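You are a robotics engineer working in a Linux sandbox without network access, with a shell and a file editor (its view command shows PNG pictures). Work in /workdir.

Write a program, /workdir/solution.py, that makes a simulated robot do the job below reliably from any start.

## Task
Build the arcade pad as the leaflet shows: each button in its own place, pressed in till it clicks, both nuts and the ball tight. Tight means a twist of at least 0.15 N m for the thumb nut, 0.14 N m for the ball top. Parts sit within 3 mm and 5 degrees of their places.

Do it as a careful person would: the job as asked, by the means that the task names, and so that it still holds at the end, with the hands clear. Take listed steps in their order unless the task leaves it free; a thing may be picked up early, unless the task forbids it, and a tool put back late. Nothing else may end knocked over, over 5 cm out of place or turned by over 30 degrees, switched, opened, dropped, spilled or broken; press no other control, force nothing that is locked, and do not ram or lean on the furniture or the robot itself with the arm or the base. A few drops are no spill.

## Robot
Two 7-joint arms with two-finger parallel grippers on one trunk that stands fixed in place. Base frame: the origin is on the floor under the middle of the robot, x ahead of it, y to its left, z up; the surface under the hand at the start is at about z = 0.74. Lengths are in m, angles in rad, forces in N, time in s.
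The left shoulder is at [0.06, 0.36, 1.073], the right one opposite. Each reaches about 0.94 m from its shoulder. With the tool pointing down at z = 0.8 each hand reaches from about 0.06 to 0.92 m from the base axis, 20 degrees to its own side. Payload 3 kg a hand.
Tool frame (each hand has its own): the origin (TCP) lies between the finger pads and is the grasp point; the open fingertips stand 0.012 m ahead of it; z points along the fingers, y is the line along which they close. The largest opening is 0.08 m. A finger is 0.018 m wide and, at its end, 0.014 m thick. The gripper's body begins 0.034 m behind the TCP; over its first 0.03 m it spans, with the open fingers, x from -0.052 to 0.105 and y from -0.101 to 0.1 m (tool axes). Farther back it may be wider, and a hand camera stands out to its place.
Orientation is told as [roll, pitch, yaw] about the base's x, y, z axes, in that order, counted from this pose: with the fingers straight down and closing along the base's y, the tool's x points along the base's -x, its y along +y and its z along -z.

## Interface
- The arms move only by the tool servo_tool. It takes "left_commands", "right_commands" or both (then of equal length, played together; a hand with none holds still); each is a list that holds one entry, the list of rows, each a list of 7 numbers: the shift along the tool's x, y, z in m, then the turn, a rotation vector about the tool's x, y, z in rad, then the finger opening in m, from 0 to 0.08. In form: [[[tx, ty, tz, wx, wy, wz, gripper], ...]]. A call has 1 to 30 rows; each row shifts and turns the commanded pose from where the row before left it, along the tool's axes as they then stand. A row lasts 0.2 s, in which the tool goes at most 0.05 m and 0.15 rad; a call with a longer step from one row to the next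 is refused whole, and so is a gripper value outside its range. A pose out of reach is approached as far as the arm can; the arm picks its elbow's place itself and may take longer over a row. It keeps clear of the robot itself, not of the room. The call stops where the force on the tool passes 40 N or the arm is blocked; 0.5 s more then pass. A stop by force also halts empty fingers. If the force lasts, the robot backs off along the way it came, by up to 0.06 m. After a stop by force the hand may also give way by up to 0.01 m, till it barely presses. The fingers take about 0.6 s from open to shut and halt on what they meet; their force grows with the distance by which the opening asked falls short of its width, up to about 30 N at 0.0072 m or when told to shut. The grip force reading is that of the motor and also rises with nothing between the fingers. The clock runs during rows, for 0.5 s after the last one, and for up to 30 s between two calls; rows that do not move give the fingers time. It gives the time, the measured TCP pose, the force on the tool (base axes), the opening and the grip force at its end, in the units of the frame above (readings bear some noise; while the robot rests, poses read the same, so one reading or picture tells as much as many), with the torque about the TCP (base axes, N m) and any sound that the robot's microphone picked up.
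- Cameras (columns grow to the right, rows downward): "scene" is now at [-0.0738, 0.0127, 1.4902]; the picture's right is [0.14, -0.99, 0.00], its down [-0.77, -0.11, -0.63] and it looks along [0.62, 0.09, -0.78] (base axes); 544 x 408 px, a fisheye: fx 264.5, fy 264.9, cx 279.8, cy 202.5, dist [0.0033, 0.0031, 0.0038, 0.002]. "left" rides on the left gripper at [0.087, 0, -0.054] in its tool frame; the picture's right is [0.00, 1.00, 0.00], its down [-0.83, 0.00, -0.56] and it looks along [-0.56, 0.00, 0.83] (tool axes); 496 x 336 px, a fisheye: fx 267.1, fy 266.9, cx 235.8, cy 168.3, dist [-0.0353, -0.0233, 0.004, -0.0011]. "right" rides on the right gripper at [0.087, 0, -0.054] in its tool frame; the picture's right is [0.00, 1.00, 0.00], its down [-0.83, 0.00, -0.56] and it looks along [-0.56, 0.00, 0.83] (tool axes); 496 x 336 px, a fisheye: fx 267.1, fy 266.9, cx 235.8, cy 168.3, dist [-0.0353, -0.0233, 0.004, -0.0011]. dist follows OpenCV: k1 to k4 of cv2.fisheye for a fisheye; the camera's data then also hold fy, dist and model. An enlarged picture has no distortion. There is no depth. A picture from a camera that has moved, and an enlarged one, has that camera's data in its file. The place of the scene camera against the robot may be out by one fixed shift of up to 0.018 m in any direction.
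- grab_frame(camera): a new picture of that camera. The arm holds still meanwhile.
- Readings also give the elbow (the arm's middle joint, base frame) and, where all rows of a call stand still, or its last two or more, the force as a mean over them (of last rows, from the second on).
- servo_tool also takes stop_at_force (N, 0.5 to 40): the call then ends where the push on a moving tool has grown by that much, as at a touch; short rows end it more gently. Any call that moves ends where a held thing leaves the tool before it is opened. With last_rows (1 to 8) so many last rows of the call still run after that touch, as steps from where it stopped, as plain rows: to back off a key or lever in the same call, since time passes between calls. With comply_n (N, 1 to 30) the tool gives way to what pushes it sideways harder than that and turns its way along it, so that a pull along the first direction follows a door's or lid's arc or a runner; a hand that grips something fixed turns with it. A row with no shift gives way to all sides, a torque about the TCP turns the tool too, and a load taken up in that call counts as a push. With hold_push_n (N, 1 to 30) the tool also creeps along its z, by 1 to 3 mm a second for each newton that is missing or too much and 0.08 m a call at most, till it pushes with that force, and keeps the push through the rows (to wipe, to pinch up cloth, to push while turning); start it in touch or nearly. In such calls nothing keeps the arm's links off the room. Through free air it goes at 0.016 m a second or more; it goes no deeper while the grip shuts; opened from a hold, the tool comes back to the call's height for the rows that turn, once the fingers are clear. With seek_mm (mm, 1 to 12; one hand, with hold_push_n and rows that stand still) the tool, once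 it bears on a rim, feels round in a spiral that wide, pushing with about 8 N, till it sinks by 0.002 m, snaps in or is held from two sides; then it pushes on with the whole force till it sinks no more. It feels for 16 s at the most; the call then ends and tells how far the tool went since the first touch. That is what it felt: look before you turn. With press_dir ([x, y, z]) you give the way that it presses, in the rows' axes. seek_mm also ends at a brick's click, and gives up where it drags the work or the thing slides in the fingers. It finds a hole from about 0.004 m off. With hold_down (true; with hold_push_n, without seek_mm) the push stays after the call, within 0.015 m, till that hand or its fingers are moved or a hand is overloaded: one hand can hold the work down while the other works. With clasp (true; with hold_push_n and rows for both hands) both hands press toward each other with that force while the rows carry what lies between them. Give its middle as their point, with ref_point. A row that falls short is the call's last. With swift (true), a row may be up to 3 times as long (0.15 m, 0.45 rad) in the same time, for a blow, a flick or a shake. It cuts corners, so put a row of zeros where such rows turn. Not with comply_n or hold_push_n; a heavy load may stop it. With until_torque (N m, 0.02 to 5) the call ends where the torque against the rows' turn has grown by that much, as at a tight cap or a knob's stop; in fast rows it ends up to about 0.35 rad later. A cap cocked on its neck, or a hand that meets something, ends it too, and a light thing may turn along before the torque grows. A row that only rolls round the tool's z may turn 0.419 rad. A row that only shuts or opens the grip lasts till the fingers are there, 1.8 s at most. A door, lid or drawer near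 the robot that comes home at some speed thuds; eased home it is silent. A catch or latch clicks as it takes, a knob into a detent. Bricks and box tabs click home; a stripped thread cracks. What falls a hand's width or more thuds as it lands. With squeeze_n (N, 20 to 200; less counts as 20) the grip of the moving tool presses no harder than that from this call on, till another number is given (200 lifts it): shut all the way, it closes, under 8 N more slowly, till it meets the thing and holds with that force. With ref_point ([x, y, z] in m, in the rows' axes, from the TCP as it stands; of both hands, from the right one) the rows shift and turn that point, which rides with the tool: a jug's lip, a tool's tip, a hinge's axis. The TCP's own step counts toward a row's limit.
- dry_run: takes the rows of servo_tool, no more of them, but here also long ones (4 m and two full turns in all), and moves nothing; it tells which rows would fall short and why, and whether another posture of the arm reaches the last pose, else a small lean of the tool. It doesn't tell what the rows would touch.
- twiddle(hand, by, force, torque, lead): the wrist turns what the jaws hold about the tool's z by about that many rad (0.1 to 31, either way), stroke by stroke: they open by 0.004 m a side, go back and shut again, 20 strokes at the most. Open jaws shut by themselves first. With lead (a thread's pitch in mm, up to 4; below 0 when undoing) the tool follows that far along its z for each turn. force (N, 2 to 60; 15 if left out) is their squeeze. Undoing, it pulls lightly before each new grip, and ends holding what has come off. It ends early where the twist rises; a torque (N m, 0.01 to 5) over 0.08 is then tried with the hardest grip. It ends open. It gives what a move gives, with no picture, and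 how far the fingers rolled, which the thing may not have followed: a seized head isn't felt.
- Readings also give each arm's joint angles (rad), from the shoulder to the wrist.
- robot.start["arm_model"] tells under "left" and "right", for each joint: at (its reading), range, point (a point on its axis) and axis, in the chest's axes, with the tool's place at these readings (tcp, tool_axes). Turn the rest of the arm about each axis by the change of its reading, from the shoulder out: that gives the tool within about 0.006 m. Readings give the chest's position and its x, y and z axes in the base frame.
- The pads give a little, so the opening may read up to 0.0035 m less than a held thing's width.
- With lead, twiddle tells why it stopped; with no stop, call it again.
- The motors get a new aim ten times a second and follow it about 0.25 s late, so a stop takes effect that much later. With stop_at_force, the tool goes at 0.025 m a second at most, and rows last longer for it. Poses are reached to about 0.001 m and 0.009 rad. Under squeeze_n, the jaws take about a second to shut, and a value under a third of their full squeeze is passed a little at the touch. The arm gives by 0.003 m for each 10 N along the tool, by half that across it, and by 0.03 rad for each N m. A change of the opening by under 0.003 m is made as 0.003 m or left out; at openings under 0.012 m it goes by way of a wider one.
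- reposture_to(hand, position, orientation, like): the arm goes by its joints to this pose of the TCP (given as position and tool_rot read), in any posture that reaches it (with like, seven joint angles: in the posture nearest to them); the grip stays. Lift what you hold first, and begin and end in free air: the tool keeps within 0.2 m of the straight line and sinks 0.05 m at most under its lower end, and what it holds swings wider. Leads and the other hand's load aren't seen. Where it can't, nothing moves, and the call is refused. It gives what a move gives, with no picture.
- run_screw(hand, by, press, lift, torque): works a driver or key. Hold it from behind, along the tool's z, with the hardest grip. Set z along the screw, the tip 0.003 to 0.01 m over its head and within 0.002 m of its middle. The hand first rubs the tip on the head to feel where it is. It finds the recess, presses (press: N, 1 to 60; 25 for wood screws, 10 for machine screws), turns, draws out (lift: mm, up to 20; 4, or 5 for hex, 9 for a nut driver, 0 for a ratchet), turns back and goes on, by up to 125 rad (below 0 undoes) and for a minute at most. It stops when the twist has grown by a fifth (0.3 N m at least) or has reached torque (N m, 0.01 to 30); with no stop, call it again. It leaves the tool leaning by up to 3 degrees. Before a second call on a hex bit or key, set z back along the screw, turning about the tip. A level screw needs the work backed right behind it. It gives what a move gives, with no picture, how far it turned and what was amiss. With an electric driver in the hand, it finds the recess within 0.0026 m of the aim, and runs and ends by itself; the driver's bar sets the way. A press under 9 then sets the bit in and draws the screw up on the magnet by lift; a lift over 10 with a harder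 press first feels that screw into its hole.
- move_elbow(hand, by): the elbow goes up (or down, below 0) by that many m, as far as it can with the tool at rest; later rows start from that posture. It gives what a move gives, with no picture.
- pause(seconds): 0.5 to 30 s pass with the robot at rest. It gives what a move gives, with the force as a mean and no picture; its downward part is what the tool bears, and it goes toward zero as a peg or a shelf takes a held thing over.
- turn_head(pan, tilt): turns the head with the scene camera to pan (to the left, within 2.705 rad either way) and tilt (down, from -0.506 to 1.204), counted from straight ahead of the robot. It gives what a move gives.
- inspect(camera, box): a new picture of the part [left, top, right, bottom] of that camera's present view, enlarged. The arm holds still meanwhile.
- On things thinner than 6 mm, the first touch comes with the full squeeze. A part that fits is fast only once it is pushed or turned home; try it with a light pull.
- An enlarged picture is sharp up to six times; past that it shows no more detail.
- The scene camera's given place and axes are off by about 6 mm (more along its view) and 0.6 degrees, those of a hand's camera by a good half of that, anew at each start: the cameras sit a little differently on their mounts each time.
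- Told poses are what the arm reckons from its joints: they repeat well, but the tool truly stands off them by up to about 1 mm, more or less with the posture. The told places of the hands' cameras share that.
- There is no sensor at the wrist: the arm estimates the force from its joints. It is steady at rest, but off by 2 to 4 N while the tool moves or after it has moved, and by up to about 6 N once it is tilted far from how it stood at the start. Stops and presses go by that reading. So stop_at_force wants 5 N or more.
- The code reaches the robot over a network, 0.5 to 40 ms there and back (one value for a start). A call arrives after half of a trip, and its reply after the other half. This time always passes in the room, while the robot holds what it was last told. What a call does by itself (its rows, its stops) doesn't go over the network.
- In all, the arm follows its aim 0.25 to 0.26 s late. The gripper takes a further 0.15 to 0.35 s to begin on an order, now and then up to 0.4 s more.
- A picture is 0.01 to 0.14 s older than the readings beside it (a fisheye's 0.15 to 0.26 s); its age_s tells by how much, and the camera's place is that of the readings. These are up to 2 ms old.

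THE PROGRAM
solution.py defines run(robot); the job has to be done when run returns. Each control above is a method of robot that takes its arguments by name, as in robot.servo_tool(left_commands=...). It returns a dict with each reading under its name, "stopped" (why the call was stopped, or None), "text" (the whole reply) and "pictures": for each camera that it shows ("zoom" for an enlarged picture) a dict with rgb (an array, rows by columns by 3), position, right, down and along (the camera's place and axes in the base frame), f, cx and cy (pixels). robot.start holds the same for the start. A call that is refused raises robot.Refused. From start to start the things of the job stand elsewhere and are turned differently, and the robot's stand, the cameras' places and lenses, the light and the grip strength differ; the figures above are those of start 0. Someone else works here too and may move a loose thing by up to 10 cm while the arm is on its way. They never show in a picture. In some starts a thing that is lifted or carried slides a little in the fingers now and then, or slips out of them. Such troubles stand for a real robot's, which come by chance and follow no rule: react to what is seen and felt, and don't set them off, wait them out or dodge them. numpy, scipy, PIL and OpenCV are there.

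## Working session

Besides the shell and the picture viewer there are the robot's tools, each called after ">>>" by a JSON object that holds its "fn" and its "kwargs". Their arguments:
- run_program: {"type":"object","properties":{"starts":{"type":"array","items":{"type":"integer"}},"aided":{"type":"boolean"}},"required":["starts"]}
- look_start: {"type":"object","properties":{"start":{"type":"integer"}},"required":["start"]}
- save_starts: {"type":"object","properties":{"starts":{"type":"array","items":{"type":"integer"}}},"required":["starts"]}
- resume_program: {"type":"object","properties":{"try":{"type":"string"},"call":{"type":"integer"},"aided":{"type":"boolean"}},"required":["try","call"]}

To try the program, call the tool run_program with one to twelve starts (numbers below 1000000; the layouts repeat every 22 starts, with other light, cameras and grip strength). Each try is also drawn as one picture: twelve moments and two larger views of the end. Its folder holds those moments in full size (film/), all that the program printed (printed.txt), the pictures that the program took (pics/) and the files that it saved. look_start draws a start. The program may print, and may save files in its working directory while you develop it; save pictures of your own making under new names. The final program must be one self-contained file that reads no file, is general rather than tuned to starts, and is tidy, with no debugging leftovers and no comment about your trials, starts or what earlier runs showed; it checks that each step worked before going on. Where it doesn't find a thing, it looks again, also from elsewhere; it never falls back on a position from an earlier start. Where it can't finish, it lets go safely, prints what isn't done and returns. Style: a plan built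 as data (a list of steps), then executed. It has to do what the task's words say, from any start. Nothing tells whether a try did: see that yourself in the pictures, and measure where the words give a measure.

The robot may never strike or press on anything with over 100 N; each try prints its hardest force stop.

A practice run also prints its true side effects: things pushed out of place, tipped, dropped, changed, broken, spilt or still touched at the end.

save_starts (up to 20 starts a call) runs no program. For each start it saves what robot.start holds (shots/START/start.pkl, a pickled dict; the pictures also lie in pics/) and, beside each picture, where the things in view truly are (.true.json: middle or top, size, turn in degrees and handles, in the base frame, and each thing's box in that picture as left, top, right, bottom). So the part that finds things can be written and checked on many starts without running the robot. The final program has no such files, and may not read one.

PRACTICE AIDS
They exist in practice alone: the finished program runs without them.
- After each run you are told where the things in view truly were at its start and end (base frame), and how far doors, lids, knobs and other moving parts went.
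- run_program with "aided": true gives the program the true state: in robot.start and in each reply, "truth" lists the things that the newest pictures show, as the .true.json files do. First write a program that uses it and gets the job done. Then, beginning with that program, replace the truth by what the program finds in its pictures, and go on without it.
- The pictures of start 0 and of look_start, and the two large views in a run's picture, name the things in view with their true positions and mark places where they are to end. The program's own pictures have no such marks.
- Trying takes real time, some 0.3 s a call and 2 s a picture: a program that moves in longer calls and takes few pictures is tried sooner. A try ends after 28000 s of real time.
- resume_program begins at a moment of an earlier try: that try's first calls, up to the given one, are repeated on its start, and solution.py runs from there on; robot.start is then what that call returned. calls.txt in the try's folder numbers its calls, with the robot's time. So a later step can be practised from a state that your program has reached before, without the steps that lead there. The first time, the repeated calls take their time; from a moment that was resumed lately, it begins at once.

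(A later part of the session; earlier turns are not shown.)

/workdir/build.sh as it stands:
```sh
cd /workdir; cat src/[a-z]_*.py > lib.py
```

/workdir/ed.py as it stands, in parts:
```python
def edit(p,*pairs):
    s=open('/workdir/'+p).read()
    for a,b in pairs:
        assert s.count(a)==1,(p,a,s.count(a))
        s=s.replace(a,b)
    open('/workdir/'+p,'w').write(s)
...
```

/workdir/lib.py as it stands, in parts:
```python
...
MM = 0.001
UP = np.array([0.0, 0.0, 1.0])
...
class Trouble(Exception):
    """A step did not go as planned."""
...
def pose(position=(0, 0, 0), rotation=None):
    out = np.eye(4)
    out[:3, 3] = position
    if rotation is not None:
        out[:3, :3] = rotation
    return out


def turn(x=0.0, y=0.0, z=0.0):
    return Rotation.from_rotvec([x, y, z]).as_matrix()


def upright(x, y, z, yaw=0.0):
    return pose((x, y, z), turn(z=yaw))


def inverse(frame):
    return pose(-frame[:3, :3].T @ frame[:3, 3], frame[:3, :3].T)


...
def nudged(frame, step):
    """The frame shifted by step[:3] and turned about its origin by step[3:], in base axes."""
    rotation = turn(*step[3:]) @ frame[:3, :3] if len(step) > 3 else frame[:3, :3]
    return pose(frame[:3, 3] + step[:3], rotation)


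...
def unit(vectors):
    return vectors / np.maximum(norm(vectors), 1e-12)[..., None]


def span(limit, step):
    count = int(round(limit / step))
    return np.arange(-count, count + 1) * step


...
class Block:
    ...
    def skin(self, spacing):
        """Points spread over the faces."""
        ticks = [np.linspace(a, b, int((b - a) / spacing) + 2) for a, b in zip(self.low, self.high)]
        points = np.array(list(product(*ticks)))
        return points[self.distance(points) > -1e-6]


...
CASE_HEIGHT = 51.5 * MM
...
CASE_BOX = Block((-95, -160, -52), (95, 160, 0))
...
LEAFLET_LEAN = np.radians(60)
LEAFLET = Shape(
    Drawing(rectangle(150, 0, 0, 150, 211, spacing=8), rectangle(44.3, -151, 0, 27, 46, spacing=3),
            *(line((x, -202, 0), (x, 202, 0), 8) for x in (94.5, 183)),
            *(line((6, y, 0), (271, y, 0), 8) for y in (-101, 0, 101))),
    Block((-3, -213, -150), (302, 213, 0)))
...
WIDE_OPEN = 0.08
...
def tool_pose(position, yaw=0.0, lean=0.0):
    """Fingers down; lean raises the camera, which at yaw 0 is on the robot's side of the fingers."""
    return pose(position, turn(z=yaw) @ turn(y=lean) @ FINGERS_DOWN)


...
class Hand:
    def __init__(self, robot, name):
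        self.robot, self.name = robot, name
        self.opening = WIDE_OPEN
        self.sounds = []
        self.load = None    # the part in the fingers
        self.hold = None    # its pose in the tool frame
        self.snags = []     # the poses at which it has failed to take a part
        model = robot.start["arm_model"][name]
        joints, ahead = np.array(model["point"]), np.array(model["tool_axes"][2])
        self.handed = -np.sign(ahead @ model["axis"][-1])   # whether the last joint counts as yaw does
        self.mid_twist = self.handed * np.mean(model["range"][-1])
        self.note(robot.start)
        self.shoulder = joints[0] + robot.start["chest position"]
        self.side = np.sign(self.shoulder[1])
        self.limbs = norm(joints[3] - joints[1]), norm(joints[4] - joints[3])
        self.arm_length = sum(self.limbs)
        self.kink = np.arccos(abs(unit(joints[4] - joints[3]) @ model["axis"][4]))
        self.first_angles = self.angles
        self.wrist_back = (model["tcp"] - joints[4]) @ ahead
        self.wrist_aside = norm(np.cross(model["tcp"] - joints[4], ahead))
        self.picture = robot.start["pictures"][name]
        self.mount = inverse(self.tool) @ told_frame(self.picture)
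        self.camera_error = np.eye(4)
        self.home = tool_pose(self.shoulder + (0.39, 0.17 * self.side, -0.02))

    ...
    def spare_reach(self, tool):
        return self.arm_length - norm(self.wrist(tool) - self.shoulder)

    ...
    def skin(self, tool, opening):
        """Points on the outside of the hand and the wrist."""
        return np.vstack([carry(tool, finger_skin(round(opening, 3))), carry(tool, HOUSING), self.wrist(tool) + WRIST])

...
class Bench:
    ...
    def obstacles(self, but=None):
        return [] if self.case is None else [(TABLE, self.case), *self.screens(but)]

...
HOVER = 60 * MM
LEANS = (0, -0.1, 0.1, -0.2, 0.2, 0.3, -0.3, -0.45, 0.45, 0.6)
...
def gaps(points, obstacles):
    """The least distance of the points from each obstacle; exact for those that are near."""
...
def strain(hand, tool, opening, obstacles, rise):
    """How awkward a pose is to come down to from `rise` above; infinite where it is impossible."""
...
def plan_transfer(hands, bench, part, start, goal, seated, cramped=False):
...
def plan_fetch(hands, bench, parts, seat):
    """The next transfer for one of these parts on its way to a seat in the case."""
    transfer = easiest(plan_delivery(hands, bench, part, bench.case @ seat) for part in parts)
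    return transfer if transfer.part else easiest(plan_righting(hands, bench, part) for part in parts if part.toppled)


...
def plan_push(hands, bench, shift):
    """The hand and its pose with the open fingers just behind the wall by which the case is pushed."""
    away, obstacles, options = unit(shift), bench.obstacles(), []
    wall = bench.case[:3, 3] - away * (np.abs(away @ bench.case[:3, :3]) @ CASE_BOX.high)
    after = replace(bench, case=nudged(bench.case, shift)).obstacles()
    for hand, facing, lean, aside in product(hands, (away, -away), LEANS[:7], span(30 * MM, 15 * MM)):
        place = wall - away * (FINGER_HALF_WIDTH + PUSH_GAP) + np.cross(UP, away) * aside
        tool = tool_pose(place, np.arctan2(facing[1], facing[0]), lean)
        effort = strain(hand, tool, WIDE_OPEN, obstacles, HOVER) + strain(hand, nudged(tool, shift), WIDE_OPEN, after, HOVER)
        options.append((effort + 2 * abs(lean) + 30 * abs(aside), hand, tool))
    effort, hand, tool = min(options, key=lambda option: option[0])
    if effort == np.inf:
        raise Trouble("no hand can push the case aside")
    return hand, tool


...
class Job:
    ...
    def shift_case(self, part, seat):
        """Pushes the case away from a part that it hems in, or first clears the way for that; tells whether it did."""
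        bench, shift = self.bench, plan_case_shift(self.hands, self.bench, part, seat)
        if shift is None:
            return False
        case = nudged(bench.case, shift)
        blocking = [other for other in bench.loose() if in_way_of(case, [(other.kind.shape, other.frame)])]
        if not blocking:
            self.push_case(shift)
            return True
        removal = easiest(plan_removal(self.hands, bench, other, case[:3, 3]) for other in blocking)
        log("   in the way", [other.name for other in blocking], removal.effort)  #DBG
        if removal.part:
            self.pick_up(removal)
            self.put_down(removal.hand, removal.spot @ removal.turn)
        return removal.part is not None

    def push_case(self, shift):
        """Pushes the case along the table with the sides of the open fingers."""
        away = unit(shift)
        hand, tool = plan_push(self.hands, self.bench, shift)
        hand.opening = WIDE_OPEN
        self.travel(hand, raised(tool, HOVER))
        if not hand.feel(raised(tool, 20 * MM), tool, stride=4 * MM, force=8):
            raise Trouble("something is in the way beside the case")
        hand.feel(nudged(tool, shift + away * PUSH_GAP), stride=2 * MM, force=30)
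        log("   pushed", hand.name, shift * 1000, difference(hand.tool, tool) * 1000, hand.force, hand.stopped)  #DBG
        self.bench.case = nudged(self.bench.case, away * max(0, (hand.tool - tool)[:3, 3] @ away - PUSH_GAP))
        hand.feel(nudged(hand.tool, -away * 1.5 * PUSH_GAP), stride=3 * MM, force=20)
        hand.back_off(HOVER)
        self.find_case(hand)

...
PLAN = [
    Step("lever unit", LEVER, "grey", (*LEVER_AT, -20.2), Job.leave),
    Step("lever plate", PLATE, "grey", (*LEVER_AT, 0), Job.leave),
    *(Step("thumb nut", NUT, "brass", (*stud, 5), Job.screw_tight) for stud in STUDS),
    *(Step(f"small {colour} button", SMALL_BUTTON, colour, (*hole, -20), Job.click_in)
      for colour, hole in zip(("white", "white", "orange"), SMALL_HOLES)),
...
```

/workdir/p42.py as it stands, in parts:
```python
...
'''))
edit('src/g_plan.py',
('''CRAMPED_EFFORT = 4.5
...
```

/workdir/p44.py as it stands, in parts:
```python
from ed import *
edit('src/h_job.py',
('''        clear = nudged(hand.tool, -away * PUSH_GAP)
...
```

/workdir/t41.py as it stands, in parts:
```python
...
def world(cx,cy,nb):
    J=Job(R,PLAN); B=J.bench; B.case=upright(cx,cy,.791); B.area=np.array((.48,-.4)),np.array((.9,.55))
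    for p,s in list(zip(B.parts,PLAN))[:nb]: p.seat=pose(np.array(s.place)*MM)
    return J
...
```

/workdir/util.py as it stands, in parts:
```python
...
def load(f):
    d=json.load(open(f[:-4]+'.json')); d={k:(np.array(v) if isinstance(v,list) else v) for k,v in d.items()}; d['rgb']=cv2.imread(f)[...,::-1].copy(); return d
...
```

View /workdir/runs/042_start19/film.png

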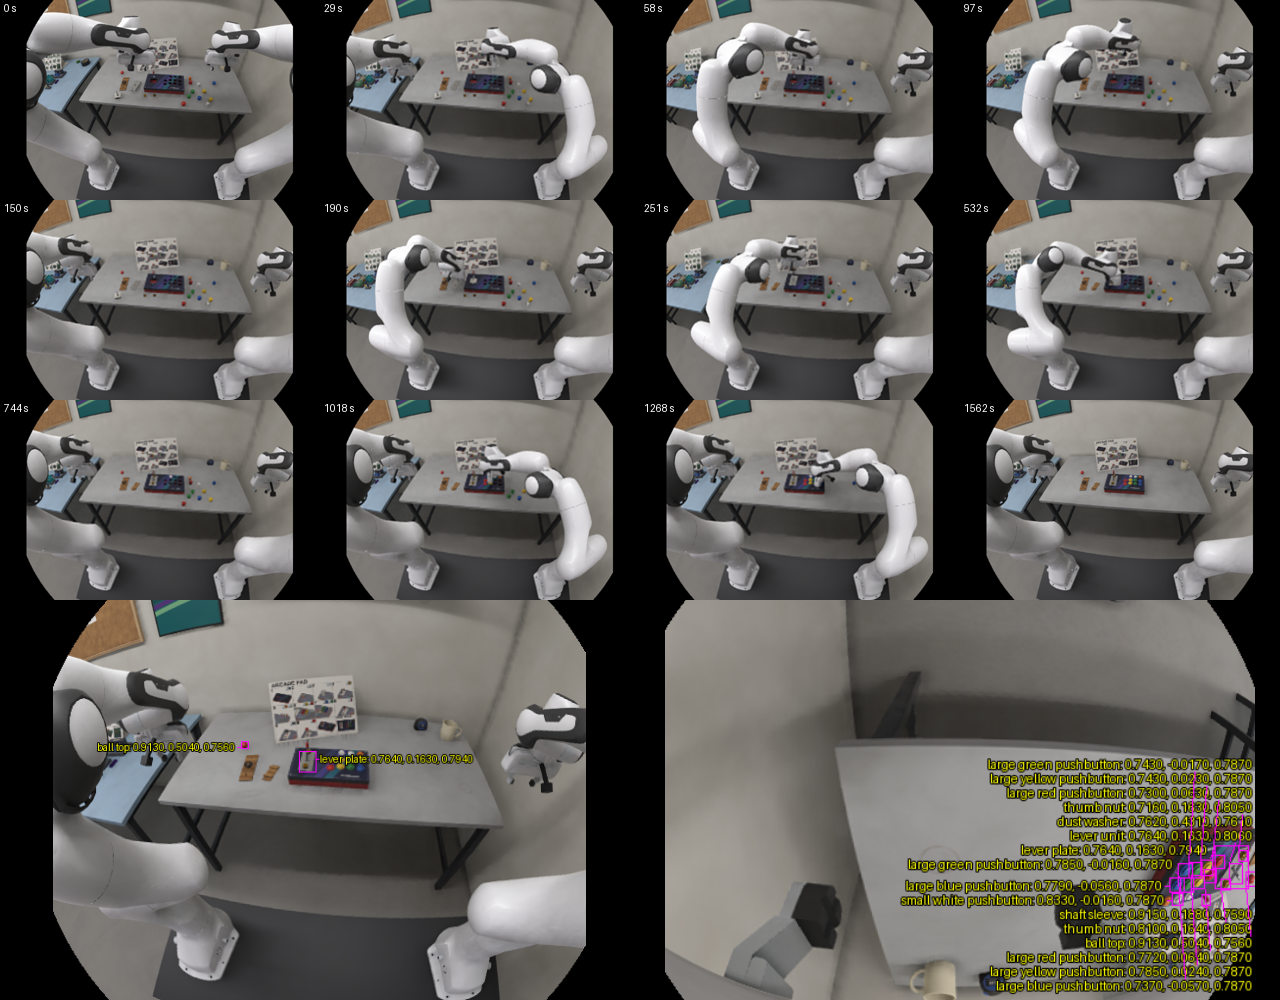

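```bash
cd /workdir; cat src/f_bench.py; ls shots; ls shots/19 2>/dev/null
```

```text
# ---------------------------------------------------------------- what stands where

RECOGNISED = 0.45
SURE = 0.6
LEVEL = 0.08    # the tilt under which a part counts as upright
COLOURS = {"red": (2, 12), "orange": (24, 9), "yellow": (48, 9), "brass": (42, 14), "green": (128, 30), "blue": (220, 25)}


def has_colour(name, hue, saturation, brightness):
    if name in COLOURS:
        return (saturation > 0.24) & (abs(wrap(hue - COLOURS[name][0], 360)) < COLOURS[name][1])
    return (saturation < 0.2) & {"white": brightness > 0.9, "grey": brightness > 0.3, "black": brightness < 0.65}[name]


@dataclass(eq=False)
class Part:
    name: str
    kind: Kind
    colour: str
    frame: np.ndarray = None    # where it lies loose; None while it is not known
    seat: np.ndarray = None     # where it sits once built in, in the case's frame
    last_seen: np.ndarray = None

    @property
    def mirrors(self):
        """Whether it is of bare metal, which takes on the colour of what is near."""
        return self.kind is PLATE

    @property
    def toppled(self):
        """Whether it lies so that it has to be stood up."""
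        return tilt(self.frame) > LEVEL and not self.kind.rest

    def lose(self, frame):
        self.frame, self.last_seen = None, frame[:3, 3]


def likeness(views, kind, colour, frame, screens):
    """From 0 to 1: how well the views that show this place agree with such a part (of any colour, if None)."""
    scores, coloured = [], False
    for view in views:
        rows = view.edges(kind.shape, frame, screens)
        painted = carry(frame, kind.painted[:, :3])
        painted = painted[view.sees(painted, screens)]
        if len(rows) > 20 and (colour is None or len(painted) > len(kind.painted) / 2):
            blur = max(0.7, 0.2 * MM / view.pixel_size(frame[:3, 3]))
            sharp = fit([view], kind.shape, frame, (0.3 * MM,) * 3 + (0,) * 3, (1,), screens).support
            scores.append((view.agreement(rows, frame[None], blur)[0] + sharp) / 2)
            coloured = coloured or colour is None or has_colour(colour, *view.colour(painted))
    return (np.mean(scores) + np.max(scores)) / 2 if coloured else 0.0


def settle(views, kind, frame, screens, within=4 * MM):
    """The exact pose of a part that stands about here."""
    nearest = max(views, key=lambda view: len(view.edges(kind.shape, frame, screens)) / norm(view.eye - frame[:3, 3]))
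    frame = search([nearest], kind.shape, frame, plane_steps(within, MM), MM, screens).frame
    slack = (3 * MM, 3 * MM, 0.3 * MM, 0, 0, 0.1 if kind.period or (tilt(frame) > LEVEL and kind is not BALL) else 0)
    return fit(views, kind.shape, frame, slack, (2, 1.2, 0.7), screens).frame


def shows_colour(views, part, middle, screens):
    """Whether the part's colour is round this point in two views, or in the only one that shows the place."""
    if part.mirrors:
        return True
    points = middle + part.kind.painted[::3, :3] * (0.8, 0.8, 0)
    shown = [(view, points[view.sees(points, screens)]) for view in views]
    shaded = "grey" if part.colour == "white" else part.colour
    verdicts = [has_colour(shaded, *view.colour(seen)) for view, seen in shown if len(seen) > len(points) / 2]
    return sum(verdicts) >= min(2, len(verdicts)) > 0


def any_pose(views, kind, spot, steps, screens):
    """The pose of a part that rests, turned in any way, on one of the places that these steps from a spot lead to."""
    axes = [axis for axis in directions(0.12 if kind.period else 0.22) if axis[2] >= np.cos(kind.most_tilt)]
    starts = [kind.tipped(spot, np.arccos(axis[2]), np.arctan2(axis[1], axis[0])) for axis in axes]
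    guesses = [search(views, kind.shape, start, steps, 2 * MM, detail=70) for start in starts]
    guesses.sort(key=lambda guess: -guess.support)
    slack = (3 * MM, 3 * MM, 1.5 * MM) + (0.15 if kind.most_tilt else 0,) * 3
    frames = [fit(views, kind.shape, guess.frame, slack, (3, 2, 2, 1.2, 0.7), screens).frame for guess in guesses[:20]]
    if "SHOW" in globals(): print([(round(np.degrees(tilt(f))), round(g.support, 2), round(likeness(views, kind, None, f, screens), 2)) for f, g in zip(frames, guesses)][:SHOW])  #DBG

    def merit(frame):
        sunk = kind.tipped(spot, tilt(frame))[2, 3] + steps[:, 2].min() - frame[2, 3] > 2.2 * MM
        return likeness(views, kind, None, frame, screens) - sunk

    frame = max(frames, key=merit)
    if kind is BALL:
        return ball_by_hole(views, carry(frame, UP * BALL.waist * MM), spot[2, 3], screens)
    standing = settle(views, kind, upright(*frame[:2, 3], spot[2, 3], heading(frame)), screens)
    if tilt(frame) < 0.25 and merit(standing) > merit(frame) - 0.05:
        return standing
    return frame if kind.period else pose(frame[:3, 3], axis_turn(frame[:3, 2]))


def ball_by_hole(views, centre, surface, screens):
    """The ball's pose with its hole at the dark spot that the views show, or else on the side that they do not show."""
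    spots = [(np.inf, None)]
    for view in views:
        ways = directions(0.06)
        ways = ways[(ways @ unit(view.eye - centre) > 0.3) & view.sees(centre + ways * BALL.radius * MM, screens)]
        if len(ways):
            red = sample(view.image, view.project(centre + ways * BALL.waist * MM))[:, 0]
            near, around = (np.average(np.tile(red, (len(ways), 1)), 1, ways @ ways.T > np.cos(angle)) for angle in (0.12, 0.45))
            spots.append(((near / around).min(), ways[(near / around).argmin()]))
    darkness, hole = min(spots, key=lambda spot: spot[0])
    log("   hole", darkness, hole, (centre[2] - surface) * 1000)  #DBG
    if darkness > 0.84:
        on_its_flat = centre[2] - surface < (BALL.waist + 0.5) * MM
        unseen = unit(sum(unit(centre - view.eye) for view in views) * (1, 1, 0))
        hole = -UP if on_its_flat else unit(unseen - 0.7 * UP)
    return pose(centre + hole * BALL.waist * MM, axis_turn(-hole))


@dataclass
class Bench:
    parts: list
    case: np.ndarray = None
    furniture: dict = field(default_factory=dict)
    area: tuple = None              # the corners of the part of the table on which the kit was laid out
    first_case: np.ndarray = None   # where the case stood then

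    @property
    def table(self):
        return self.case[2, 3] - CASE_HEIGHT

    @property
    def fixtures(self):
        return [(CASE_BODY, self.case), *self.furniture.items()]

    def loose(self, but=None):
        return [part for part in self.parts if part.frame is not None and part is not but]

    def built_on(self, case, but=None):
        return [(part.kind.shape, case @ part.seat) for part in self.parts if part.seat is not None and part is not but]

    def built(self, but=None):
        return self.built_on(self.case, but)

    def screens(self, but=None):
        """All that stands on the table, as (shape, pose) pairs."""
        return self.fixtures + self.built(but) + [(part.kind.shape, part.frame) for part in self.loose(but)]

    def obstacles(self, but=None):
        return [] if self.case is None else [(TABLE, self.case), *self.screens(but)]

    def beside_case(self, point):
        """How far the point is from the case, as seen from above."""
        return CASE_BOX.distance(carry(inverse(self.case), point) * (1, 1, 0))

    def surface(self, point):
        """The height of the case's top, if the point is over that, or else the table's."""
        return self.table + CASE_HEIGHT * (self.beside_case(point) < MM)

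    def inset(self, point):
        """How far the point is inside the area on which the kit was laid out."""
        return min(*(point[:2] - self.area[0]), *(self.area[1] - point[:2]))

    def missing(self):
        return [part for part in self.parts if part.frame is None and part.seat is None]

    def place_case(self, frame):
        """Notes where the case stands now; its height is known better from before."""
        self.case = upright(*frame[:2, 3], (frame if self.case is None else self.case)[2, 3], heading(frame))

    def note_layout(self, views):
        places = [self.case[:2, 3], *(part.frame[:2, 3] for part in self.loose())]
        self.area, self.first_case = (np.min(places, axis=0), np.max(places, axis=0)), self.case
        for part in self.loose():
            self.note_support(views, part)

    def note_leaflet(self, view):
        guess = self.case @ pose((0.24, 0, 4 * MM - CASE_HEIGHT), turn(y=-LEAFLET_LEAN))
        steps = [(x, y, 0, 0, 0, yaw) for x, y, yaw in product(span(0.08, 0.005), span(0.22, 0.005), span(0.3, 0.03))]
        guess = search([view], LEAFLET, guess, steps, 0.005).frame
        self.furniture[LEAFLET] = fit([view], LEAFLET, guess, (0.01, 0.01, MM, 0, 0, 0.05), (6, 4, 2)).frame

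    def note_support(self, views, part):
        """Notes the washer's stand or the plate's rack, if the part rests on that."""
        foot = raised(part.frame, -part.kind.rest * MM)
        if tilt(foot) > LEVEL or abs(foot[2, 3] - self.table) > 3 * MM:
            return
        if part.kind is WASHER:
            views = [view for view in views if view.sees(part.frame[None, :3, 3])[0]]
            guesses = [upright(*foot[:2, 3], self.table, yaw) for yaw in np.arange(0, np.pi, 0.03)]
            self.furniture[STAND] = max(guesses, key=lambda guess: sum(
                view.agreement(STAND_TOP.rows, guess[None], 1.5)[0] for view in views))
        if part.kind is PLATE and norm((self.furniture.get(RACK, np.eye(4)) - foot)[:3, 3]) > 25 * MM:
            self.furniture[RACK] = foot

    def hints(self, views, kind, colours, levels, least):
        """Vacant places for upright parts of this kind with their feet at these heights, the likeliest first."""
        yaws = np.arange(0, kind.period, 0.05) if kind.period else [0.0]
        hints, places = [], []
        for view, level in product(views, levels):
            plan = Plan(view, (*self.case[:2, 3], level + kind.outline[0, 2]), 0.72, 1.5 * MM, self.fixtures)
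            for score, frame in plan.scan(kind.outline, yaws, 30):
                seen = view.colour(carry(frame, kind.painted[:, :3]))
                if (score > least and any(has_colour(colour, *seen) for colour in colours) and self.is_vacant(kind, frame)
                        and level + kind.outline[0, 2] < self.surface(frame[:3, 3]) + 45 * MM):
                    hints.append((score, frame))
        for _, frame in sorted(hints, key=lambda hint: -hint[0]):
            if all(norm(frame[:2, 3] - other[:2, 3]) > 5 * MM for other in places):
                places.append(frame)
        return places

    def patches(self, view, part):
        """Places at which the view shows about as much of the part's colour as the part has, and nothing else is known."""
        kind, grain = part.kind, 1.5 * MM
        grid = np.dstack(np.meshgrid(*(at + span(0.5, grain) for at in view.eye[:2]), 0.0))
        grid[..., 2] = self.surface(grid) + MM
        pixels = view.project(grid)
        coloured = has_colour(part.colour, *np.moveaxis(view.tints(pixels), -1, 0)) & view.shows(pixels)
        coloured[coloured] = view.sees(grid[coloured], self.screens())
        count, labels = cv2.connectedComponents(cv2.erode(coloured.astype(np.uint8), np.ones((3, 3), np.uint8)))
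        section = 2 * kind.radius * max(kind.height, kind.radius) * MM ** 2
        sizes = np.bincount(labels.ravel(), minlength=count) * grain ** 2 / section
        feet = [grid[labels == label].mean(0) for label in np.flatnonzero((0.15 < sizes) & (sizes < 3))]
        holes = carry(self.case, [(x * MM, y * MM, 0) for x, y in (LEVER_AT, *SMALL_HOLES, *LARGE_HOLES)])
        return [foot + (view.eye - foot) / (view.eye - foot)[2] * min(kind.radius, kind.height / 2) * MM
                for foot in feet if norm(holes - foot).min() > 15 * MM]

    def traces(self, views, part):
        """Spots near which the views show something like this part, upright or not."""
        kind, screens, traces = part.kind, self.screens(), []
        levels = [self.table, self.table + (kind.radius * MM - kind.outline[0, 2] if kind.lying else kind.rest * MM)]
        if part.last_seen is not None and self.beside_case(part.last_seen) < 60 * MM:
            levels += [level + CASE_HEIGHT for level in levels]
        frames = [raised(frame, kind.outline[0, 2] - MM) for frame in self.hints(views, kind, [part.colour], levels, 0.15)]
        if part.colour in COLOURS:
            frames = [pose(place) for view in views for place in self.patches(view, part)] + frames
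        if kind.rest and part.last_seen is not None:
            frames.insert(1, upright(*part.last_seen[:2], self.surface(part.last_seen) + kind.rest * MM))
        for frame in frames:
            if (all(norm(frame[:2, 3] - trace[:2, 3]) > 18 * MM for trace in traces)
                    and shows_colour(views, part, frame[:3, 3], screens)):
                traces.append(upright(*frame[:2, 3], self.surface(frame[:3, 3]), heading(frame)))
        return traces

    def place_near(self, views, part, spot):
        """Gives the part its pose if these close views show it near the spot."""
        kind, screens = part.kind, self.screens(part)
        lifts = np.arange(0, max(6, kind.rest) + 2, 3) if spot[2, 3] < self.table + MM else np.arange(-18, 19, 3)
        steps = np.array(list(product(span(26, 2), span(26, 2), lifts))) * MM
        middles = spot[:3, 3] + steps + UP * min(kind.height / 2, kind.radius) * MM
        likely = [room > 3 * MM and shows_colour(views, part, middle, [(CASE_BOX, self.case)])
                  for middle, room in zip(middles, self.room_at(middles))]
        if not any(likely):
            return
        frame = any_pose(views, kind, spot, steps[likely], screens)
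        rating = likeness(views, kind, None if part.mirrors else part.colour, frame, screens)
        keep(kind.shape, frame, screens)  #DBG
        log("   examined", part.name, spot[:3, 3] * 1000, frame[:3, 3] * 1000, np.degrees(tilt(frame)), np.degrees(heading(frame)), rating)  #DBG
        if rating > SURE:
            part.frame = upright(*frame[:2, 3], max(frame[2, 3], self.table), heading(frame)) if tilt(frame) < LEVEL else frame
            self.note_support(views, part)

    def confirm(self, views):
        """Takes those parts for lost that are not where these views should show them."""
        for part in self.loose():
            kind, screens = part.kind, self.screens(part)
            showing = [view for view in views if norm(view.eye - part.frame[:3, 3]) < 0.4
                       and view.sees(carry(part.frame, kind.outline[:, :3]), screens).all()]
            if showing and likeness(showing, kind, None, settle(showing, kind, part.frame, screens), screens) < RECOGNISED:
                log("   gone", part.name, part.frame[:3, 3] * 1000)  #DBG
                part.lose(part.frame)

    def identify(self, views):
        """Gives a place to each missing part that the views show as it is laid out."""
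        missing = self.missing()
        spots, offers = [], {}
        for kind in dict.fromkeys(part.kind for part in missing):
            wanted = [part for part in missing if part.kind is kind]
            colours = {part.colour for part in wanted}
            for frame in self.hints(views, kind, colours, [self.table + kind.rest * MM], 0.25)[:8 + 2 * len(wanted)]:
                near = [view for view in views if view.sees(raised(frame, kind.outline[0, 2])[None, :3, 3], self.fixtures)[0]]
                if not near:
                    continue
                frame = settle(near, kind, frame, self.fixtures)
                rating = {colour: likeness(near, kind, colour, frame, self.fixtures) for colour in colours}
                if max(rating.values()) < RECOGNISED:
                    continue
                spot = next((i for i, other in enumerate(spots) if norm(other - frame[:2, 3]) < 25 * MM), len(spots))
                spots[spot:spot + 1] = spots[spot:spot + 1] or [frame[:2, 3]]
                for part in wanted:
                    if rating[part.colour] > offers.get((part, spot), (RECOGNISED,))[0]:
                        offers[part, spot] = rating[part.colour], frame
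        scores = [[offers.get((part, spot), (0,))[0] for spot in range(len(spots))] for part in missing]
        for row, spot in zip(*linear_sum_assignment(np.reshape(scores, (len(missing), len(spots))), maximize=True)):
            missing[row].frame = offers.get((missing[row], spot), (0, None))[1]
        if len(missing)>15: self.scores=np.array(scores)  #DBG
        if 0 < len(self.missing()) < len(missing):
            self.identify(views)

    def room_at(self, points):
        """The distance of each point from the nearest part."""
        placed = self.built() + [(part.kind.shape, part.frame) for part in self.loose()]
        return np.min([np.ones(len(points)), *(shape.distance(carry(inverse(frame), points)) for shape, frame in placed)], axis=0)

    def is_vacant(self, kind, frame):
        return self.room_at(carry(frame, np.outer(np.linspace(-10, kind.height + 10, 6), UP * MM))).min() > 5 * MM


0
1
10
2
3
4
5
6
7
8
9
```

>>> {"fn": "save_starts", "kwargs": {"starts": [19]}}

```text
shots/19: start.pkl, pics/000_scene.true.json, pics/000_right.true.json, pics/000_left.true.json
```

```bash
cd /workdir; cat > t44.py <<'E'
from t41 import *
import time
def w19(nb):
    J=world(.765,.068,nb); B=J.bench; B.case=upright(.765,.068,.791,0.01); B.first_case=B.case
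    B.area=np.array((.52,-.4)),np.array((.915,.55))
    B.furniture[LEAFLET]=B.case@pose((0.24,0,4*MM-CASE_HEIGHT),turn(y=-LEAFLET_LEAN))
    return J
if __name__=='__main__':
  for nb in (0,1,4,15):
    J=w19(nb); B=J.bench; p=B.parts[15]; p.frame=upright(.915,.188,B.table); seat=pose(np.array(PLAN[15].place)*MM); t0=time.time()
    out=[]
    for d in (0,.02,.03,.038):
        B.case=nudged(B.first_case,(-d,0,0))
        t=plan_transfer(J.hands,B,p,p.frame,upright(.7,.3,B.table),False,True); out.append(round(t.effort,1))
    print(nb,out,round(time.time()-t0))
  J=w19(17); B=J.bench; p=B.parts[17]; p.frame=upright(.913,.504,B.table)
  print('ball',plan_fetch(J.hands,B,[p],pose(np.array(PLAN[17].place)*MM)).effort)
E
sh build.sh; python3 -u t44.py
```

```text
0 [np.float64(6.9), np.float64(5.6), np.float64(3.7), np.float64(3.2)] 2
1 [np.float64(7.0), np.float64(5.6), np.float64(3.8), np.float64(3.2)] 2
4 [np.float64(7.5), np.float64(5.6), np.float64(3.8), np.float64(3.2)] 3
15 [np.float64(7.5), np.float64(5.6), np.float64(3.8), np.float64(3.2)] 7
ball 5.668004035542496
```

```bash
cd /workdir; cat > t45.py <<'E'
from t44 import *
R.start=pickle.load(open('shots/19/start.pkl','rb')); print(R.start['chest position'])
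J=w19(15); B=J.bench; p=B.parts[15]; p.frame=upright(.915,.188,B.table); seat=pose(np.array(PLAN[15].place)*MM); t0=time.time()
print([h.shoulder for h in J.hands])
t=plan_fetch(J.hands,B,[p],seat); print(t.effort,t.spot, time.time()-t0)
if t.part:
    tool=t.source@inverse(t.grasp.hold); print(tool, t.hand.yaw(tool), t.hand.spare_reach(tool), gaps(t.hand.skin(tool,t.grasp.opening),B.obstacles(p)))
shift=np.array([-.03,0,0]); away=unit(shift); O=B.obstacles(); after=replace(B,case=nudged(B.case,shift)).obstacles()
wall = B.case[:3, 3] - away * (np.abs(away @ B.case[:3, :3]) @ CASE_BOX.high)
for h in J.hands:
  for aside in span(.09,.03):
    res=[]
    for yaw in np.arange(-np.pi,np.pi,np.pi/12):
      for lean in np.arange(-.7,.75,.1):
        tool=tool_pose(wall-away*.016+np.cross(UP,away)*aside,yaw,lean)
        for op in (0,WIDE_OPEN):
          e=strain(h,tool,op,O,HOVER)+strain(h,nudged(tool,shift),op,after,HOVER)
          if e<np.inf: res.append((round(e,1),round(yaw,2),round(lean,1),op))
    print(h.name,round(aside,2),np.array(sorted(res)[:4]).tolist())
E
python3 -u t45.py
```

```text
[-0.0, 0.0, 1.0729]
[array([ 0.06 , -0.36 ,  1.073]), array([0.06 , 0.36 , 1.073])]
9.580908589403405 [[1.   0.   0.   0.52]
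 [0.   1.   0.   0.05]
 [0.   0.   1.   0.74]
 [0.   0.   0.   1.  ]] 18.314456462860107
[[ 0.883 -0.197  0.426  0.911]
 [-0.178 -0.98  -0.086  0.189]
 [ 0.435  0.    -0.9    0.775]
 [ 0.     0.     0.     1.   ]] -3.340112566462622 0.004543141194850664 [0.02  0.002 0.072 0.022 0.011 0.009 0.062 0.063 0.102 0.141 0.107 0.071 0.114 0.085 0.141 0.117 0.155 0.05 ]
right -0.09 []
right -0.06 []
right -0.03 []
right 0.0 []
right 0.03 []
right 0.06 []
right 0.09 [[13.8, -2.88, 0.6, 0.0], [20.2, -3.14, 0.7, 0.0], [20.2, -3.14, 0.7, 0.08]]
left -0.09 [[3.5, -3.14, 0.3, 0.0], [3.6, -3.14, 0.3, 0.08], [5.5, 2.88, 0.3, 0.0], [5.7, -0.52, -0.3, 0.0]]
left -0.06 [[4.8, 0.0, -0.3, 0.0], [4.9, 0.0, -0.3, 0.08], [5.2, -3.14, 0.3, 0.0], [5.3, -3.14, 0.3, 0.08]]
left -0.03 [[3.5, -3.14, 0.4, 0.0], [3.6, -3.14, 0.4, 0.08], [3.9, -3.14, 0.5, 0.0], [4.0, -3.14, 0.5, 0.08]]
left 0.0 [[4.6, -3.14, 0.5, 0.0], [4.7, -3.14, 0.5, 0.08], [6.3, -3.14, 0.6, 0.0], [6.5, -3.14, 0.6, 0.08]]
left 0.03 [[8.8, -3.14, 0.6, 0.0], [9.1, -3.14, 0.6, 0.08], [10.6, 2.88, 0.5, 0.0], [11.1, 2.88, 0.6, 0.0]]
left 0.06 []
left 0.09 []
```

```bash
cd /workdir; cat > p43.py <<'E'
from ed import *
edit('src/g_plan.py',
('''    """The hand and its pose with the open fingers just behind the wall by which the case is pushed."""
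    away, obstacles, options = unit(shift), bench.obstacles(), []
''','''    """The hand and its pose with the open fingers just behind the wall by which the case is pushed; None if there is none."""
    away, obstacles, options = unit(shift), bench.obstacles(), [(np.inf, None)]
'''),
('(away, -away), LEANS[:7], span(30 * MM, 15 * MM))','(away, -away), span(0.6, 0.1), span(45 * MM, 15 * MM))'),
('''        options.append((effort + 2 * abs(lean) + 30 * abs(aside), hand, tool))
    effort, hand, tool = min(options, key=lambda option: option[0])
    if effort == np.inf:
        raise Trouble("no hand can push the case aside")
    return hand, tool
''','''        options.append((effort + 2 * abs(lean) + 30 * abs(aside), (hand, tool)))
    return min(options, key=lambda option: option[0])[1]
'''))
edit('src/h_job.py',
('''        if not blocking:
            self.push_case(shift)
            return True
''','''        if not blocking:
            push = plan_push(self.hands, bench, shift)
            if push:
                self.push_case(*push, shift)
            return push is not None
'''),
('''    def push_case(self, shift):
''','''    def push_case(self, hand, tool, shift):
'''),
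('''        away = unit(shift)
        hand, tool = plan_push(self.hands, self.bench, shift)
        hand.opening = WIDE_OPEN
''','''        away, hand.opening = unit(shift), WIDE_OPEN
'''))
E
PYTHONPATH=. python3 p43.py; sh build.sh; cp lib.py solution.py; cat > t46.py <<'E'
from t44 import *
J=w19(15); B=J.bench
for d in (.02,.03,.038):
    t0=time.time(); h,tool=plan_push(J.hands,B,-B.case[:3,0]*d); print(h.name,tool[:3,3],tool[:3,2],h.yaw(tool),h.spare_reach(tool),time.time()-t0)
E
python3 -u t46.py
```

```text
left [0.876 0.099 0.791] [ 0.389  0.004 -0.921] -3.1315926535897933 0.010239204564485016 1.5291435718536377
left [0.876 0.099 0.791] [ 0.389  0.004 -0.921] -3.1315926535897933 0.010239204564485016 1.717834711074829
left [0.876 0.099 0.791] [ 0.389  0.004 -0.921] -3.1315926535897933 0.010239204564485016 1.8859846591949463
```

>>> {"fn": "run_program", "kwargs": {"starts": [41]}}

```text
start 41: the program ran to its end; ended at 125 s after 67 calls; force stops 0; side effects: none; picture: runs/044_start41/film.png
truly, at the start (base frame, m): lever unit middle [0.604, 0.437, 0.774], turned -160.0 degrees; lever plate middle [0.735, 0.32, 0.756], turned -102.0 degrees; shaft sleeve middle [0.915, 0.188, 0.759], turned -174.0 degrees; dust washer middle [0.762, 0.431, 0.761], turned -84.0 degrees; thumb nut middle [0.627, 0.216, 0.748], turned -110.0 degrees; thumb nut middle [0.636, 0.139, 0.748], turned 178.0 degrees; ball top middle [0.913, 0.504, 0.756], turned 174.0 degrees; large red pushbutton middle [0.818, -0.152, 0.755], turned -179.0 degrees; large red pushbutton middle [0.567, -0.087, 0.755], turned -4.0 degrees; large yellow pushbutton middle [0.63, -0.306, 0.755], turned 1.0 degrees; large yellow pushbutton middle [0.719, -0.262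, 0.755], turned -110.0 degrees; large green pushbutton middle [0.648, -0.13, 0.755], turned 96.0 degrees; large green pushbutton middle [0.705, -0.163, 0.755], turned 71.0 degrees; large blue pushbutton middle [0.637, -0.213, 0.755], turned -155.0 degrees; large blue pushbutton middle [0.84, -0.374, 0.755], turned 120.0 degrees; small white pushbutton middle [0.798, -0.221, 0.755], turned 123.0 degrees
truly, at the end (base frame, m): lever unit middle [0.604, 0.437, 0.774], turned -160.0 degrees; lever plate middle [0.735, 0.32, 0.756], turned -102.0 degrees; shaft sleeve middle [0.915, 0.188, 0.759], turned -174.0 degrees; dust washer middle [0.762, 0.431, 0.761], turned -84.0 degrees; thumb nut middle [0.627, 0.216, 0.748], turned -110.0 degrees; thumb nut middle [0.636, 0.139, 0.748], turned 178.0 degrees; ball top middle [0.913, 0.504, 0.756], turned 174.0 degrees; large red pushbutton middle [0.818, -0.152, 0.755], turned -179.0 degrees; large red pushbutton middle [0.567, -0.087, 0.755], turned -4.0 degrees; large yellow pushbutton middle [0.63, -0.306, 0.755], turned 1.0 degrees; large yellow pushbutton middle [0.719, -0.262, 0.755], turned -110.0 degrees; large green pushbutton middle [0.648, -0.13, 0.755], turned 96.0 degrees; large green pushbutton middle [0.705, -0.163, 0.755], turned 71.0 degrees; large blue pushbutton middle [0.637, -0.213, 0.755], turned -155.0 degrees; large blue pushbutton middle [0.84, -0.374, 0.755], turned 120.0 degrees; small white pushbutton middle [0.798, -0.221, 0.755], turned 123.0 degrees
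Setback while looking round: the case is not to be seen.
Setback while looking round: the case is not to be seen.
Setback while looking round: the case is not to be seen.
Stopped: the case is not to be seen. Not done: lever unit, lever plate, thumb nut, thumb nut, small white button, small white button, small orange button, large red button, large red button, large yellow button, large yellow button, large green button, large green button, large blue button, large blue button, shaft sleeve, dust washer, ball top
```

```bash
cd /workdir; ls runs/044_start41 runs/044_start41/pics | head -40; cut -c1-160 runs/044_start41/log.txt | head -30; cat src/c_view.py
```

```text
runs/044_start41:
calls.txt
film
film.png
log.txt
pics
printed.txt
solution.py

runs/044_start41/pics:
000_left.json
000_left.png
000_right.json
000_right.png
000_scene.json
000_scene.png
006_zoom.json
006_zoom.png
010_zoom.json
010_zoom.png
014_zoom.json
014_zoom.png
017_zoom.json
017_zoom.png
021_zoom.json
021_zoom.png
025_zoom.json
025_zoom.png
033_zoom.json
033_zoom.png
036_zoom.json
036_zoom.png
040_zoom.json
040_zoom.png
044_zoom.json
044_zoom.png
048_zoom.json
048_zoom.png
052_zoom.json
052_zoom.png
[10s #1] case? [765.13  74.33 789.56] 0.01 0.61
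[10s #1] case? [743.38 195.17 807.64] 0.01 0.23
[14s #2] case? [765.33  74.17 789.49] 0.01 0.59
[14s #2] case? [766.5  214.54 774.69] 0.04 0.22
[20s #3] case? [765.68  73.67 789.99] 0.01 0.64
[20s #3] case? [741.87 209.13 804.26] 0.12 0.23
[24s #4] case? [765.92  73.77 790.05] 0.01 0.65
[24s #4] case? [762.04 210.88 795.18] -3.12 0.21
[32s #5] case? [760.98  73.66 791.4 ] 0.01 0.6
[32s #5] case? [ 767.06 -102.64  793.78] 0.04 0.2
[36s #6] case? [763.49  73.66 790.14] 0.01 0.57
[36s #6] case? [768.2  -94.89 786.92] -3.08 0.25
[36s #6] TROUBLE the case is not to be seen
[47s #7] case? [765.23  74.06 789.45] 0.01 0.64
[47s #7] case? [743.71 195.21 807.67] 0.01 0.24
[52s #8] case? [764.95  73.98 790.02] 0.01 0.64
[52s #8] case? [743.48 194.46 804.09] 0.06 0.21
[58s #9] case? [766.09  73.74 789.61] 0.0 0.65
[58s #9] case? [745.29 211.35 800.25] 0.11 0.23
[62s #10] case? [766.    73.74 790.08] 0.01 0.63
[62s #10] case? [762.78 210.54 791.71] -3.12 0.22
[69s #11] case? [760.86  73.64 791.16] 0.01 0.57
[69s #11] case? [ 766.77 -103.58  788.45] 0.01 0.23
[73s #12] case? [760.61  73.7  791.65] 0.01 0.61
[73s #12] case? [757.95 -97.23 789.86] -3.12 0.28
[73s #12] TROUBLE the case is not to be seen
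[85s #13] case? [764.7   73.84 789.97] 0.01 0.65
[85s #13] case? [751.99 197.83 794.34] 0.06 0.21
[89s #14] case? [764.76  74.32 789.59] 0.01 0.63
[89s #14] case? [742.31 194.97 807.43] 0.02 0.23
# ---------------------------------------------------------------- pictures

def told_frame(picture):
    axes = np.column_stack([picture["right"], picture["down"], picture["along"]])
    return pose(picture["position"], Rotation.from_matrix(axes).as_matrix())


def sample(image, pixels):
    """The image's values at an array of pixel places."""
    flat = np.clip(pixels, -9, 9999).astype(np.float32).reshape(-1, 2)
    padded = np.resize(flat, (len(flat) // 1000 + 1, 1000, 2))
    values = cv2.remap(image, padded, None, cv2.INTER_LINEAR)
    return values.reshape(-1, *image.shape[2:])[:len(flat)].reshape(*pixels.shape[:-1], *image.shape[2:])


def edge_field(image, valid=None):
    """Doubled-angle direction of the colour gradient, of length near 1 at any clear edge."""
    gx, gy = (cv2.Scharr(image, cv2.CV_32F, *order) / 32 for order in ((1, 0), (0, 1)))
    vectors = np.dstack([(gx * gx - gy * gy).sum(2), 2 * (gx * gy).sum(2)])
    strength = norm(vectors)
    if valid is None:
        valid = np.ones(strength.shape, bool)
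    floor = 5 * np.median(strength[valid]) + 0.002
    return (vectors * (valid / (strength + floor))[..., None]).astype(np.float32)


class Lens:
    """A camera's projection and its frame (right, down, along) in the base frame."""

    def __init__(self, picture, frame):
        self.frame, self.eye = frame, frame[:3, 3]
        self.focal = np.array([picture["f"], picture.get("fy", picture["f"])])
        self.centre = np.array([picture["cx"], picture["cy"]])
        self.bend = picture.get("dist")
        self.size = np.array(picture["rgb"].shape[1::-1])

    def project(self, points):
        local = (points - self.eye) @ self.frame[:3, :3]
        if self.bend is None:
            return self.centre + self.focal * local[..., :2] / np.maximum(local[..., 2:], 1e-4)
        angle = np.arctan2(norm(local[..., :2]), local[..., 2])
        bent = angle * np.polyval([*self.bend[::-1], 1], np.minimum(angle, 1.3) ** 2)
        return self.centre + self.focal * unit(local[..., :2]) * bent[..., None]

    def shows(self, pixels, margin=3):
        inside = ((pixels > margin) & (pixels < self.size - 1 - margin)).all(-1)
        return inside if self.bend is None else inside & (norm(pixels - self.centre) < 0.45 * self.size[0])


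class View(Lens):
    """A picture, with the (shape, pose) pairs that are known to stand in the way."""

    def __init__(self, picture, frame, screens=()):
        super().__init__(picture, frame)
        self.rgb = picture["rgb"]
        self.screens = list(screens)
        self.softened = {}
        self.image = cv2.GaussianBlur(np.sqrt(self.rgb.astype(np.float32) + 8), (0, 0), 0.9)

    @cached_property
    def grain(self):
        return np.median(norm(np.diff(self.image[::4], axis=1)))

    @cached_property
    def field(self):
        return edge_field(self.image)

    def pixel_size(self, point):
        return norm(self.project(point + self.frame[:3, 0] * MM) - self.project(point)) ** -1 * MM

    def sees(self, points, screens=()):
        seen = self.shows(self.project(points))
        for shape, frame in [*self.screens, *screens]:
            back = inverse(frame)
            seen[seen] = ~shape.hides(carry(back, points[seen]), carry(back, self.eye))
        return seen

    def edges(self, shape, frame, screens=()):
        """The shape's edges that this picture can show, in the shape's own frame."""
        rows = shape.edges(carry(inverse(frame), self.eye))
        return rows[self.sees(carry(frame, rows[:, :3]), [(shape, frame), *screens])]

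    def trace(self, rows, frame):
        """Pixel places and unit normals of edge rows."""
        pixels = self.project(carry(frame, rows[:, :3]))
        along = unit(self.project(carry(frame, rows[:, :3] + rows[:, 3:6] * 1e-4)) - pixels)
        return pixels, np.column_stack([-along[:, 1], along[:, 0]])

    def find_edges(self, rows, frame, reach):
        """For each row the nearest clear edge within reach (pixels): places, normals, found."""
        pixels, normals = self.trace(rows, frame)
        steps = span(reach + 1.5, 0.5)
        along = normals[:, ::-1] * (1, -1)
        profile = np.mean([sample(self.image, (pixels + along * side)[:, None] + normals[:, None] * steps[:, None])
                           for side in (-1.5, 0, 1.5)], axis=0)
        change = profile[:, 2:] - profile[:, :-2]
        sign = rows[:, 7:8]
        slope = np.where(sign == 0, norm(change), np.maximum(0, change.sum(2) * sign / np.sqrt(3)))
        before, middle, after, steps = slope[:, :-2], slope[:, 1:-1], slope[:, 2:], steps[2:-2]
        floor = 1.8 * self.grain + 0.02
        peak = (middle > before) & (middle >= after) & (middle > floor)
        merit = peak * np.sqrt(middle) * np.exp(-(steps / reach) ** 2)
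        best = np.arange(len(rows)), merit.argmax(1)
        curve = np.minimum(before[best] - 2 * middle[best] + after[best], -1e-6)
        offset = steps[best[1]] + 0.25 * (before[best] - after[best]) / curve * peak[best]
        return pixels + normals * offset[:, None], normals, peak[best] & self.shows(pixels, reach + 3)

    def agreement(self, rows, frames, blur):
        """How well the rows lie on edges of the picture, for each of several similar poses."""
        blur = round(blur, 1)
        if blur not in self.softened:
            self.softened = {blur: cv2.GaussianBlur(self.field, (0, 0), blur) * max(1.0, 0.6 * blur)}
        normals = self.trace(rows, frames[len(frames) // 2])[1]
        wanted = np.column_stack([normals[:, 0] ** 2 - normals[:, 1] ** 2, 2 * normals.prod(1)]) * rows[:, 6:7]
        scores = []
        for batch in np.array_split(frames, len(frames) // 300 + 1):
            points = rows[:, :3] @ batch[:, :3, :3].transpose(0, 2, 1) + batch[:, None, :3, 3]
            scores.append(np.einsum("fnk,nk->f", sample(self.softened[blur], self.project(points)), wanted))
        return np.concatenate(scores) / rows[:, 6].sum()

    @cached_property
    def grey(self):
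        """The colour of the light, taken from the bright and nearly colourless part of the picture."""
        pixels = self.rgb[::6, ::6].reshape(-1, 3) + 1.0
        pixels = pixels[pixels.min(1) >= np.percentile(pixels.min(1), 50)]
        return np.percentile(pixels, 30, axis=0)

    def tints(self, pixels):
        """Hue (degrees), saturation and brightness against the table, for rows and columns of pixel places."""
        return cv2.cvtColor(((sample(self.rgb, pixels) + 1.0) / self.grey).astype(np.float32), cv2.COLOR_RGB2HSV)

    def colour(self, points):
        """The one tint that these points have, leaving out glare."""
        rgb = (sample(self.rgb, self.project(points)) + 1.0) / self.grey
        rgb = rgb[np.argsort(-rgb.min(1) / rgb.max(1))[len(rgb) // 2:]]
        return cv2.cvtColor(np.median(rgb, axis=0).astype(np.float32)[None, None], cv2.COLOR_RGB2HSV)[0, 0]


@dataclass
class Fit:
    frame: np.ndarray
    support: float = 0.0


def search(views, shape, frame, steps, grain, screens=(), detail=300):
    """The best of the poses that these steps, about `grain` apart, lead to."""
    steps = np.asarray(steps)
    frames, scores = np.tile(frame, (len(steps), 1, 1)), -1e-6 * norm(steps)
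    frames[:, :3, 3] += steps[:, :3]
    if steps.shape[1] > 3:
        frames[:, :3, :3] = Rotation.from_rotvec(steps[:, 3:]).as_matrix() @ frame[:3, :3]
    for view in views:
        rows = view.edges(shape, frame, screens)
        if len(rows) >= 10:
            blur = max(0.7, 0.5 * grain / view.pixel_size(frame[:3, 3]))
            scores += view.agreement(rows[::len(rows) // detail + 1], frames, blur) / len(views)
    return Fit(frames[scores.argmax()], scores.max())


def plane_steps(limit, grain):
    return [(x, y, 0) for x, y in product(span(limit, grain), repeat=2)]


def fit(views, shape, frame, slack, reaches=(1.5, 0.8, 0.4), screens=(), expected=None):
    """Moves a pose till the shape's edges lie on those of the pictures.

    slack holds the spread that is allowed round the expected pose (three shifts in m and three
    turns in rad, base axes); reaches are the distances (mm) within which edges are sought.
    """
    expected = frame if expected is None else expected
    stiffness = 1 / np.maximum(slack, 1e-6) ** 2
    support = total = 0
    for reach in reaches:
        found = []
        for view in views:
            rows = view.edges(shape, frame, screens)
            if len(rows) >= 10:
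                size = view.pixel_size(carry(frame, rows[:, :3].mean(0)))
                window = max(2.0, reach * MM / size)
                found.append((view, rows, window, max(0.3, 0.1 * MM / size), *view.find_edges(rows, frame, window)))
        for _ in range(3):
            matrix, vector = np.diag(stiffness), stiffness * difference(expected, frame)
            support = total = 0
            for view, rows, window, noise, places, normals, seen in found:
                points = carry(frame, rows[:, :3])
                pixels = view.project(points)
                miss = ((places - pixels) * normals).sum(1)
                shifts = np.column_stack([((view.project(points + axis * 1e-5) - pixels) * normals).sum(1) / 1e-5
                                          for axis in np.eye(3)])
                slopes = np.hstack([shifts, np.cross(points - frame[:3, 3], shifts)])
                weight = seen * rows[:, 6] / (1 + (miss / (0.3 * window)) ** 2) ** 2
                weight *= 40 / max(rows[:, 6].sum(), 40) / noise ** 2
                matrix += slopes.T @ (slopes * weight[:, None])
                vector += slopes.T @ (weight * miss)
                support += rows[seen & (np.abs(miss) < 3 * noise), 6].sum()
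                total += rows[:, 6].sum()
            frame = nudged(frame, np.linalg.solve(matrix, vector))
    return Fit(frame, support / max(total, 1e-9))


class Plan:
    """What a view shows of a level plane round a point, as a map of edges seen from above."""

    def __init__(self, view, middle, radius, grain, screens=()):
        self.grain = grain
        self.grid = np.dstack(np.meshgrid(*(at + span(radius, grain) for at in middle[:2]), middle[2]))
        coarse = self.grid[::3, ::3]
        valid = norm(coarse - view.eye) < 0.5
        valid[valid] = view.sees(coarse[valid], screens)
        valid = np.kron(valid, np.ones((3, 3), np.uint8))[:len(self.grid), :len(self.grid)]
        left, top, width, depth = cv2.boundingRect(valid)
        self.grid, self.valid = (layer[top:top + depth, left:left + width] for layer in (self.grid, valid > 0))
        if self.valid.any():
            self.field = edge_field(sample(view.image, view.project(self.grid)), self.valid)

    def scan(self, rows, yaws, count):
        """Seeks a flat outline; gives the best places as (score, pose) pairs."""
        if not self.valid.any():
            return []
        half = int(norm(rows[:, :2]).max() / self.grain) + 2
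        best, best_yaw = np.full(self.valid.shape, -1.0), np.zeros(self.valid.shape)
        for yaw in yaws:
            cells = np.round(rows[:, :2] @ turn(z=yaw)[:2, :2].T / self.grain).astype(int) + half
            doubled = 2 * (np.arctan2(rows[:, 4], rows[:, 3]) + yaw)
            score = 0
            for channel, values in enumerate((-np.cos(doubled), -np.sin(doubled))):
                kernel = np.zeros((2 * half + 1,) * 2, np.float32)
                np.add.at(kernel, (cells[:, 1], cells[:, 0]), values * rows[:, 6] / rows[:, 6].sum())
                score = score + cv2.filter2D(self.field[..., channel], -1, kernel, borderType=cv2.BORDER_CONSTANT)
            best_yaw[score > best] = yaw
            best = np.maximum(best, score)
        places = []
        for _ in range(count):
            cell = np.unravel_index(best.argmax(), best.shape)
            places.append((best[cell], upright(*self.grid[cell] - UP * rows[0, 2], best_yaw[cell])))
            cv2.circle(best, (int(cell[1]), int(cell[0])), half // 2 + 3, -1.0, -1)
        return places
```

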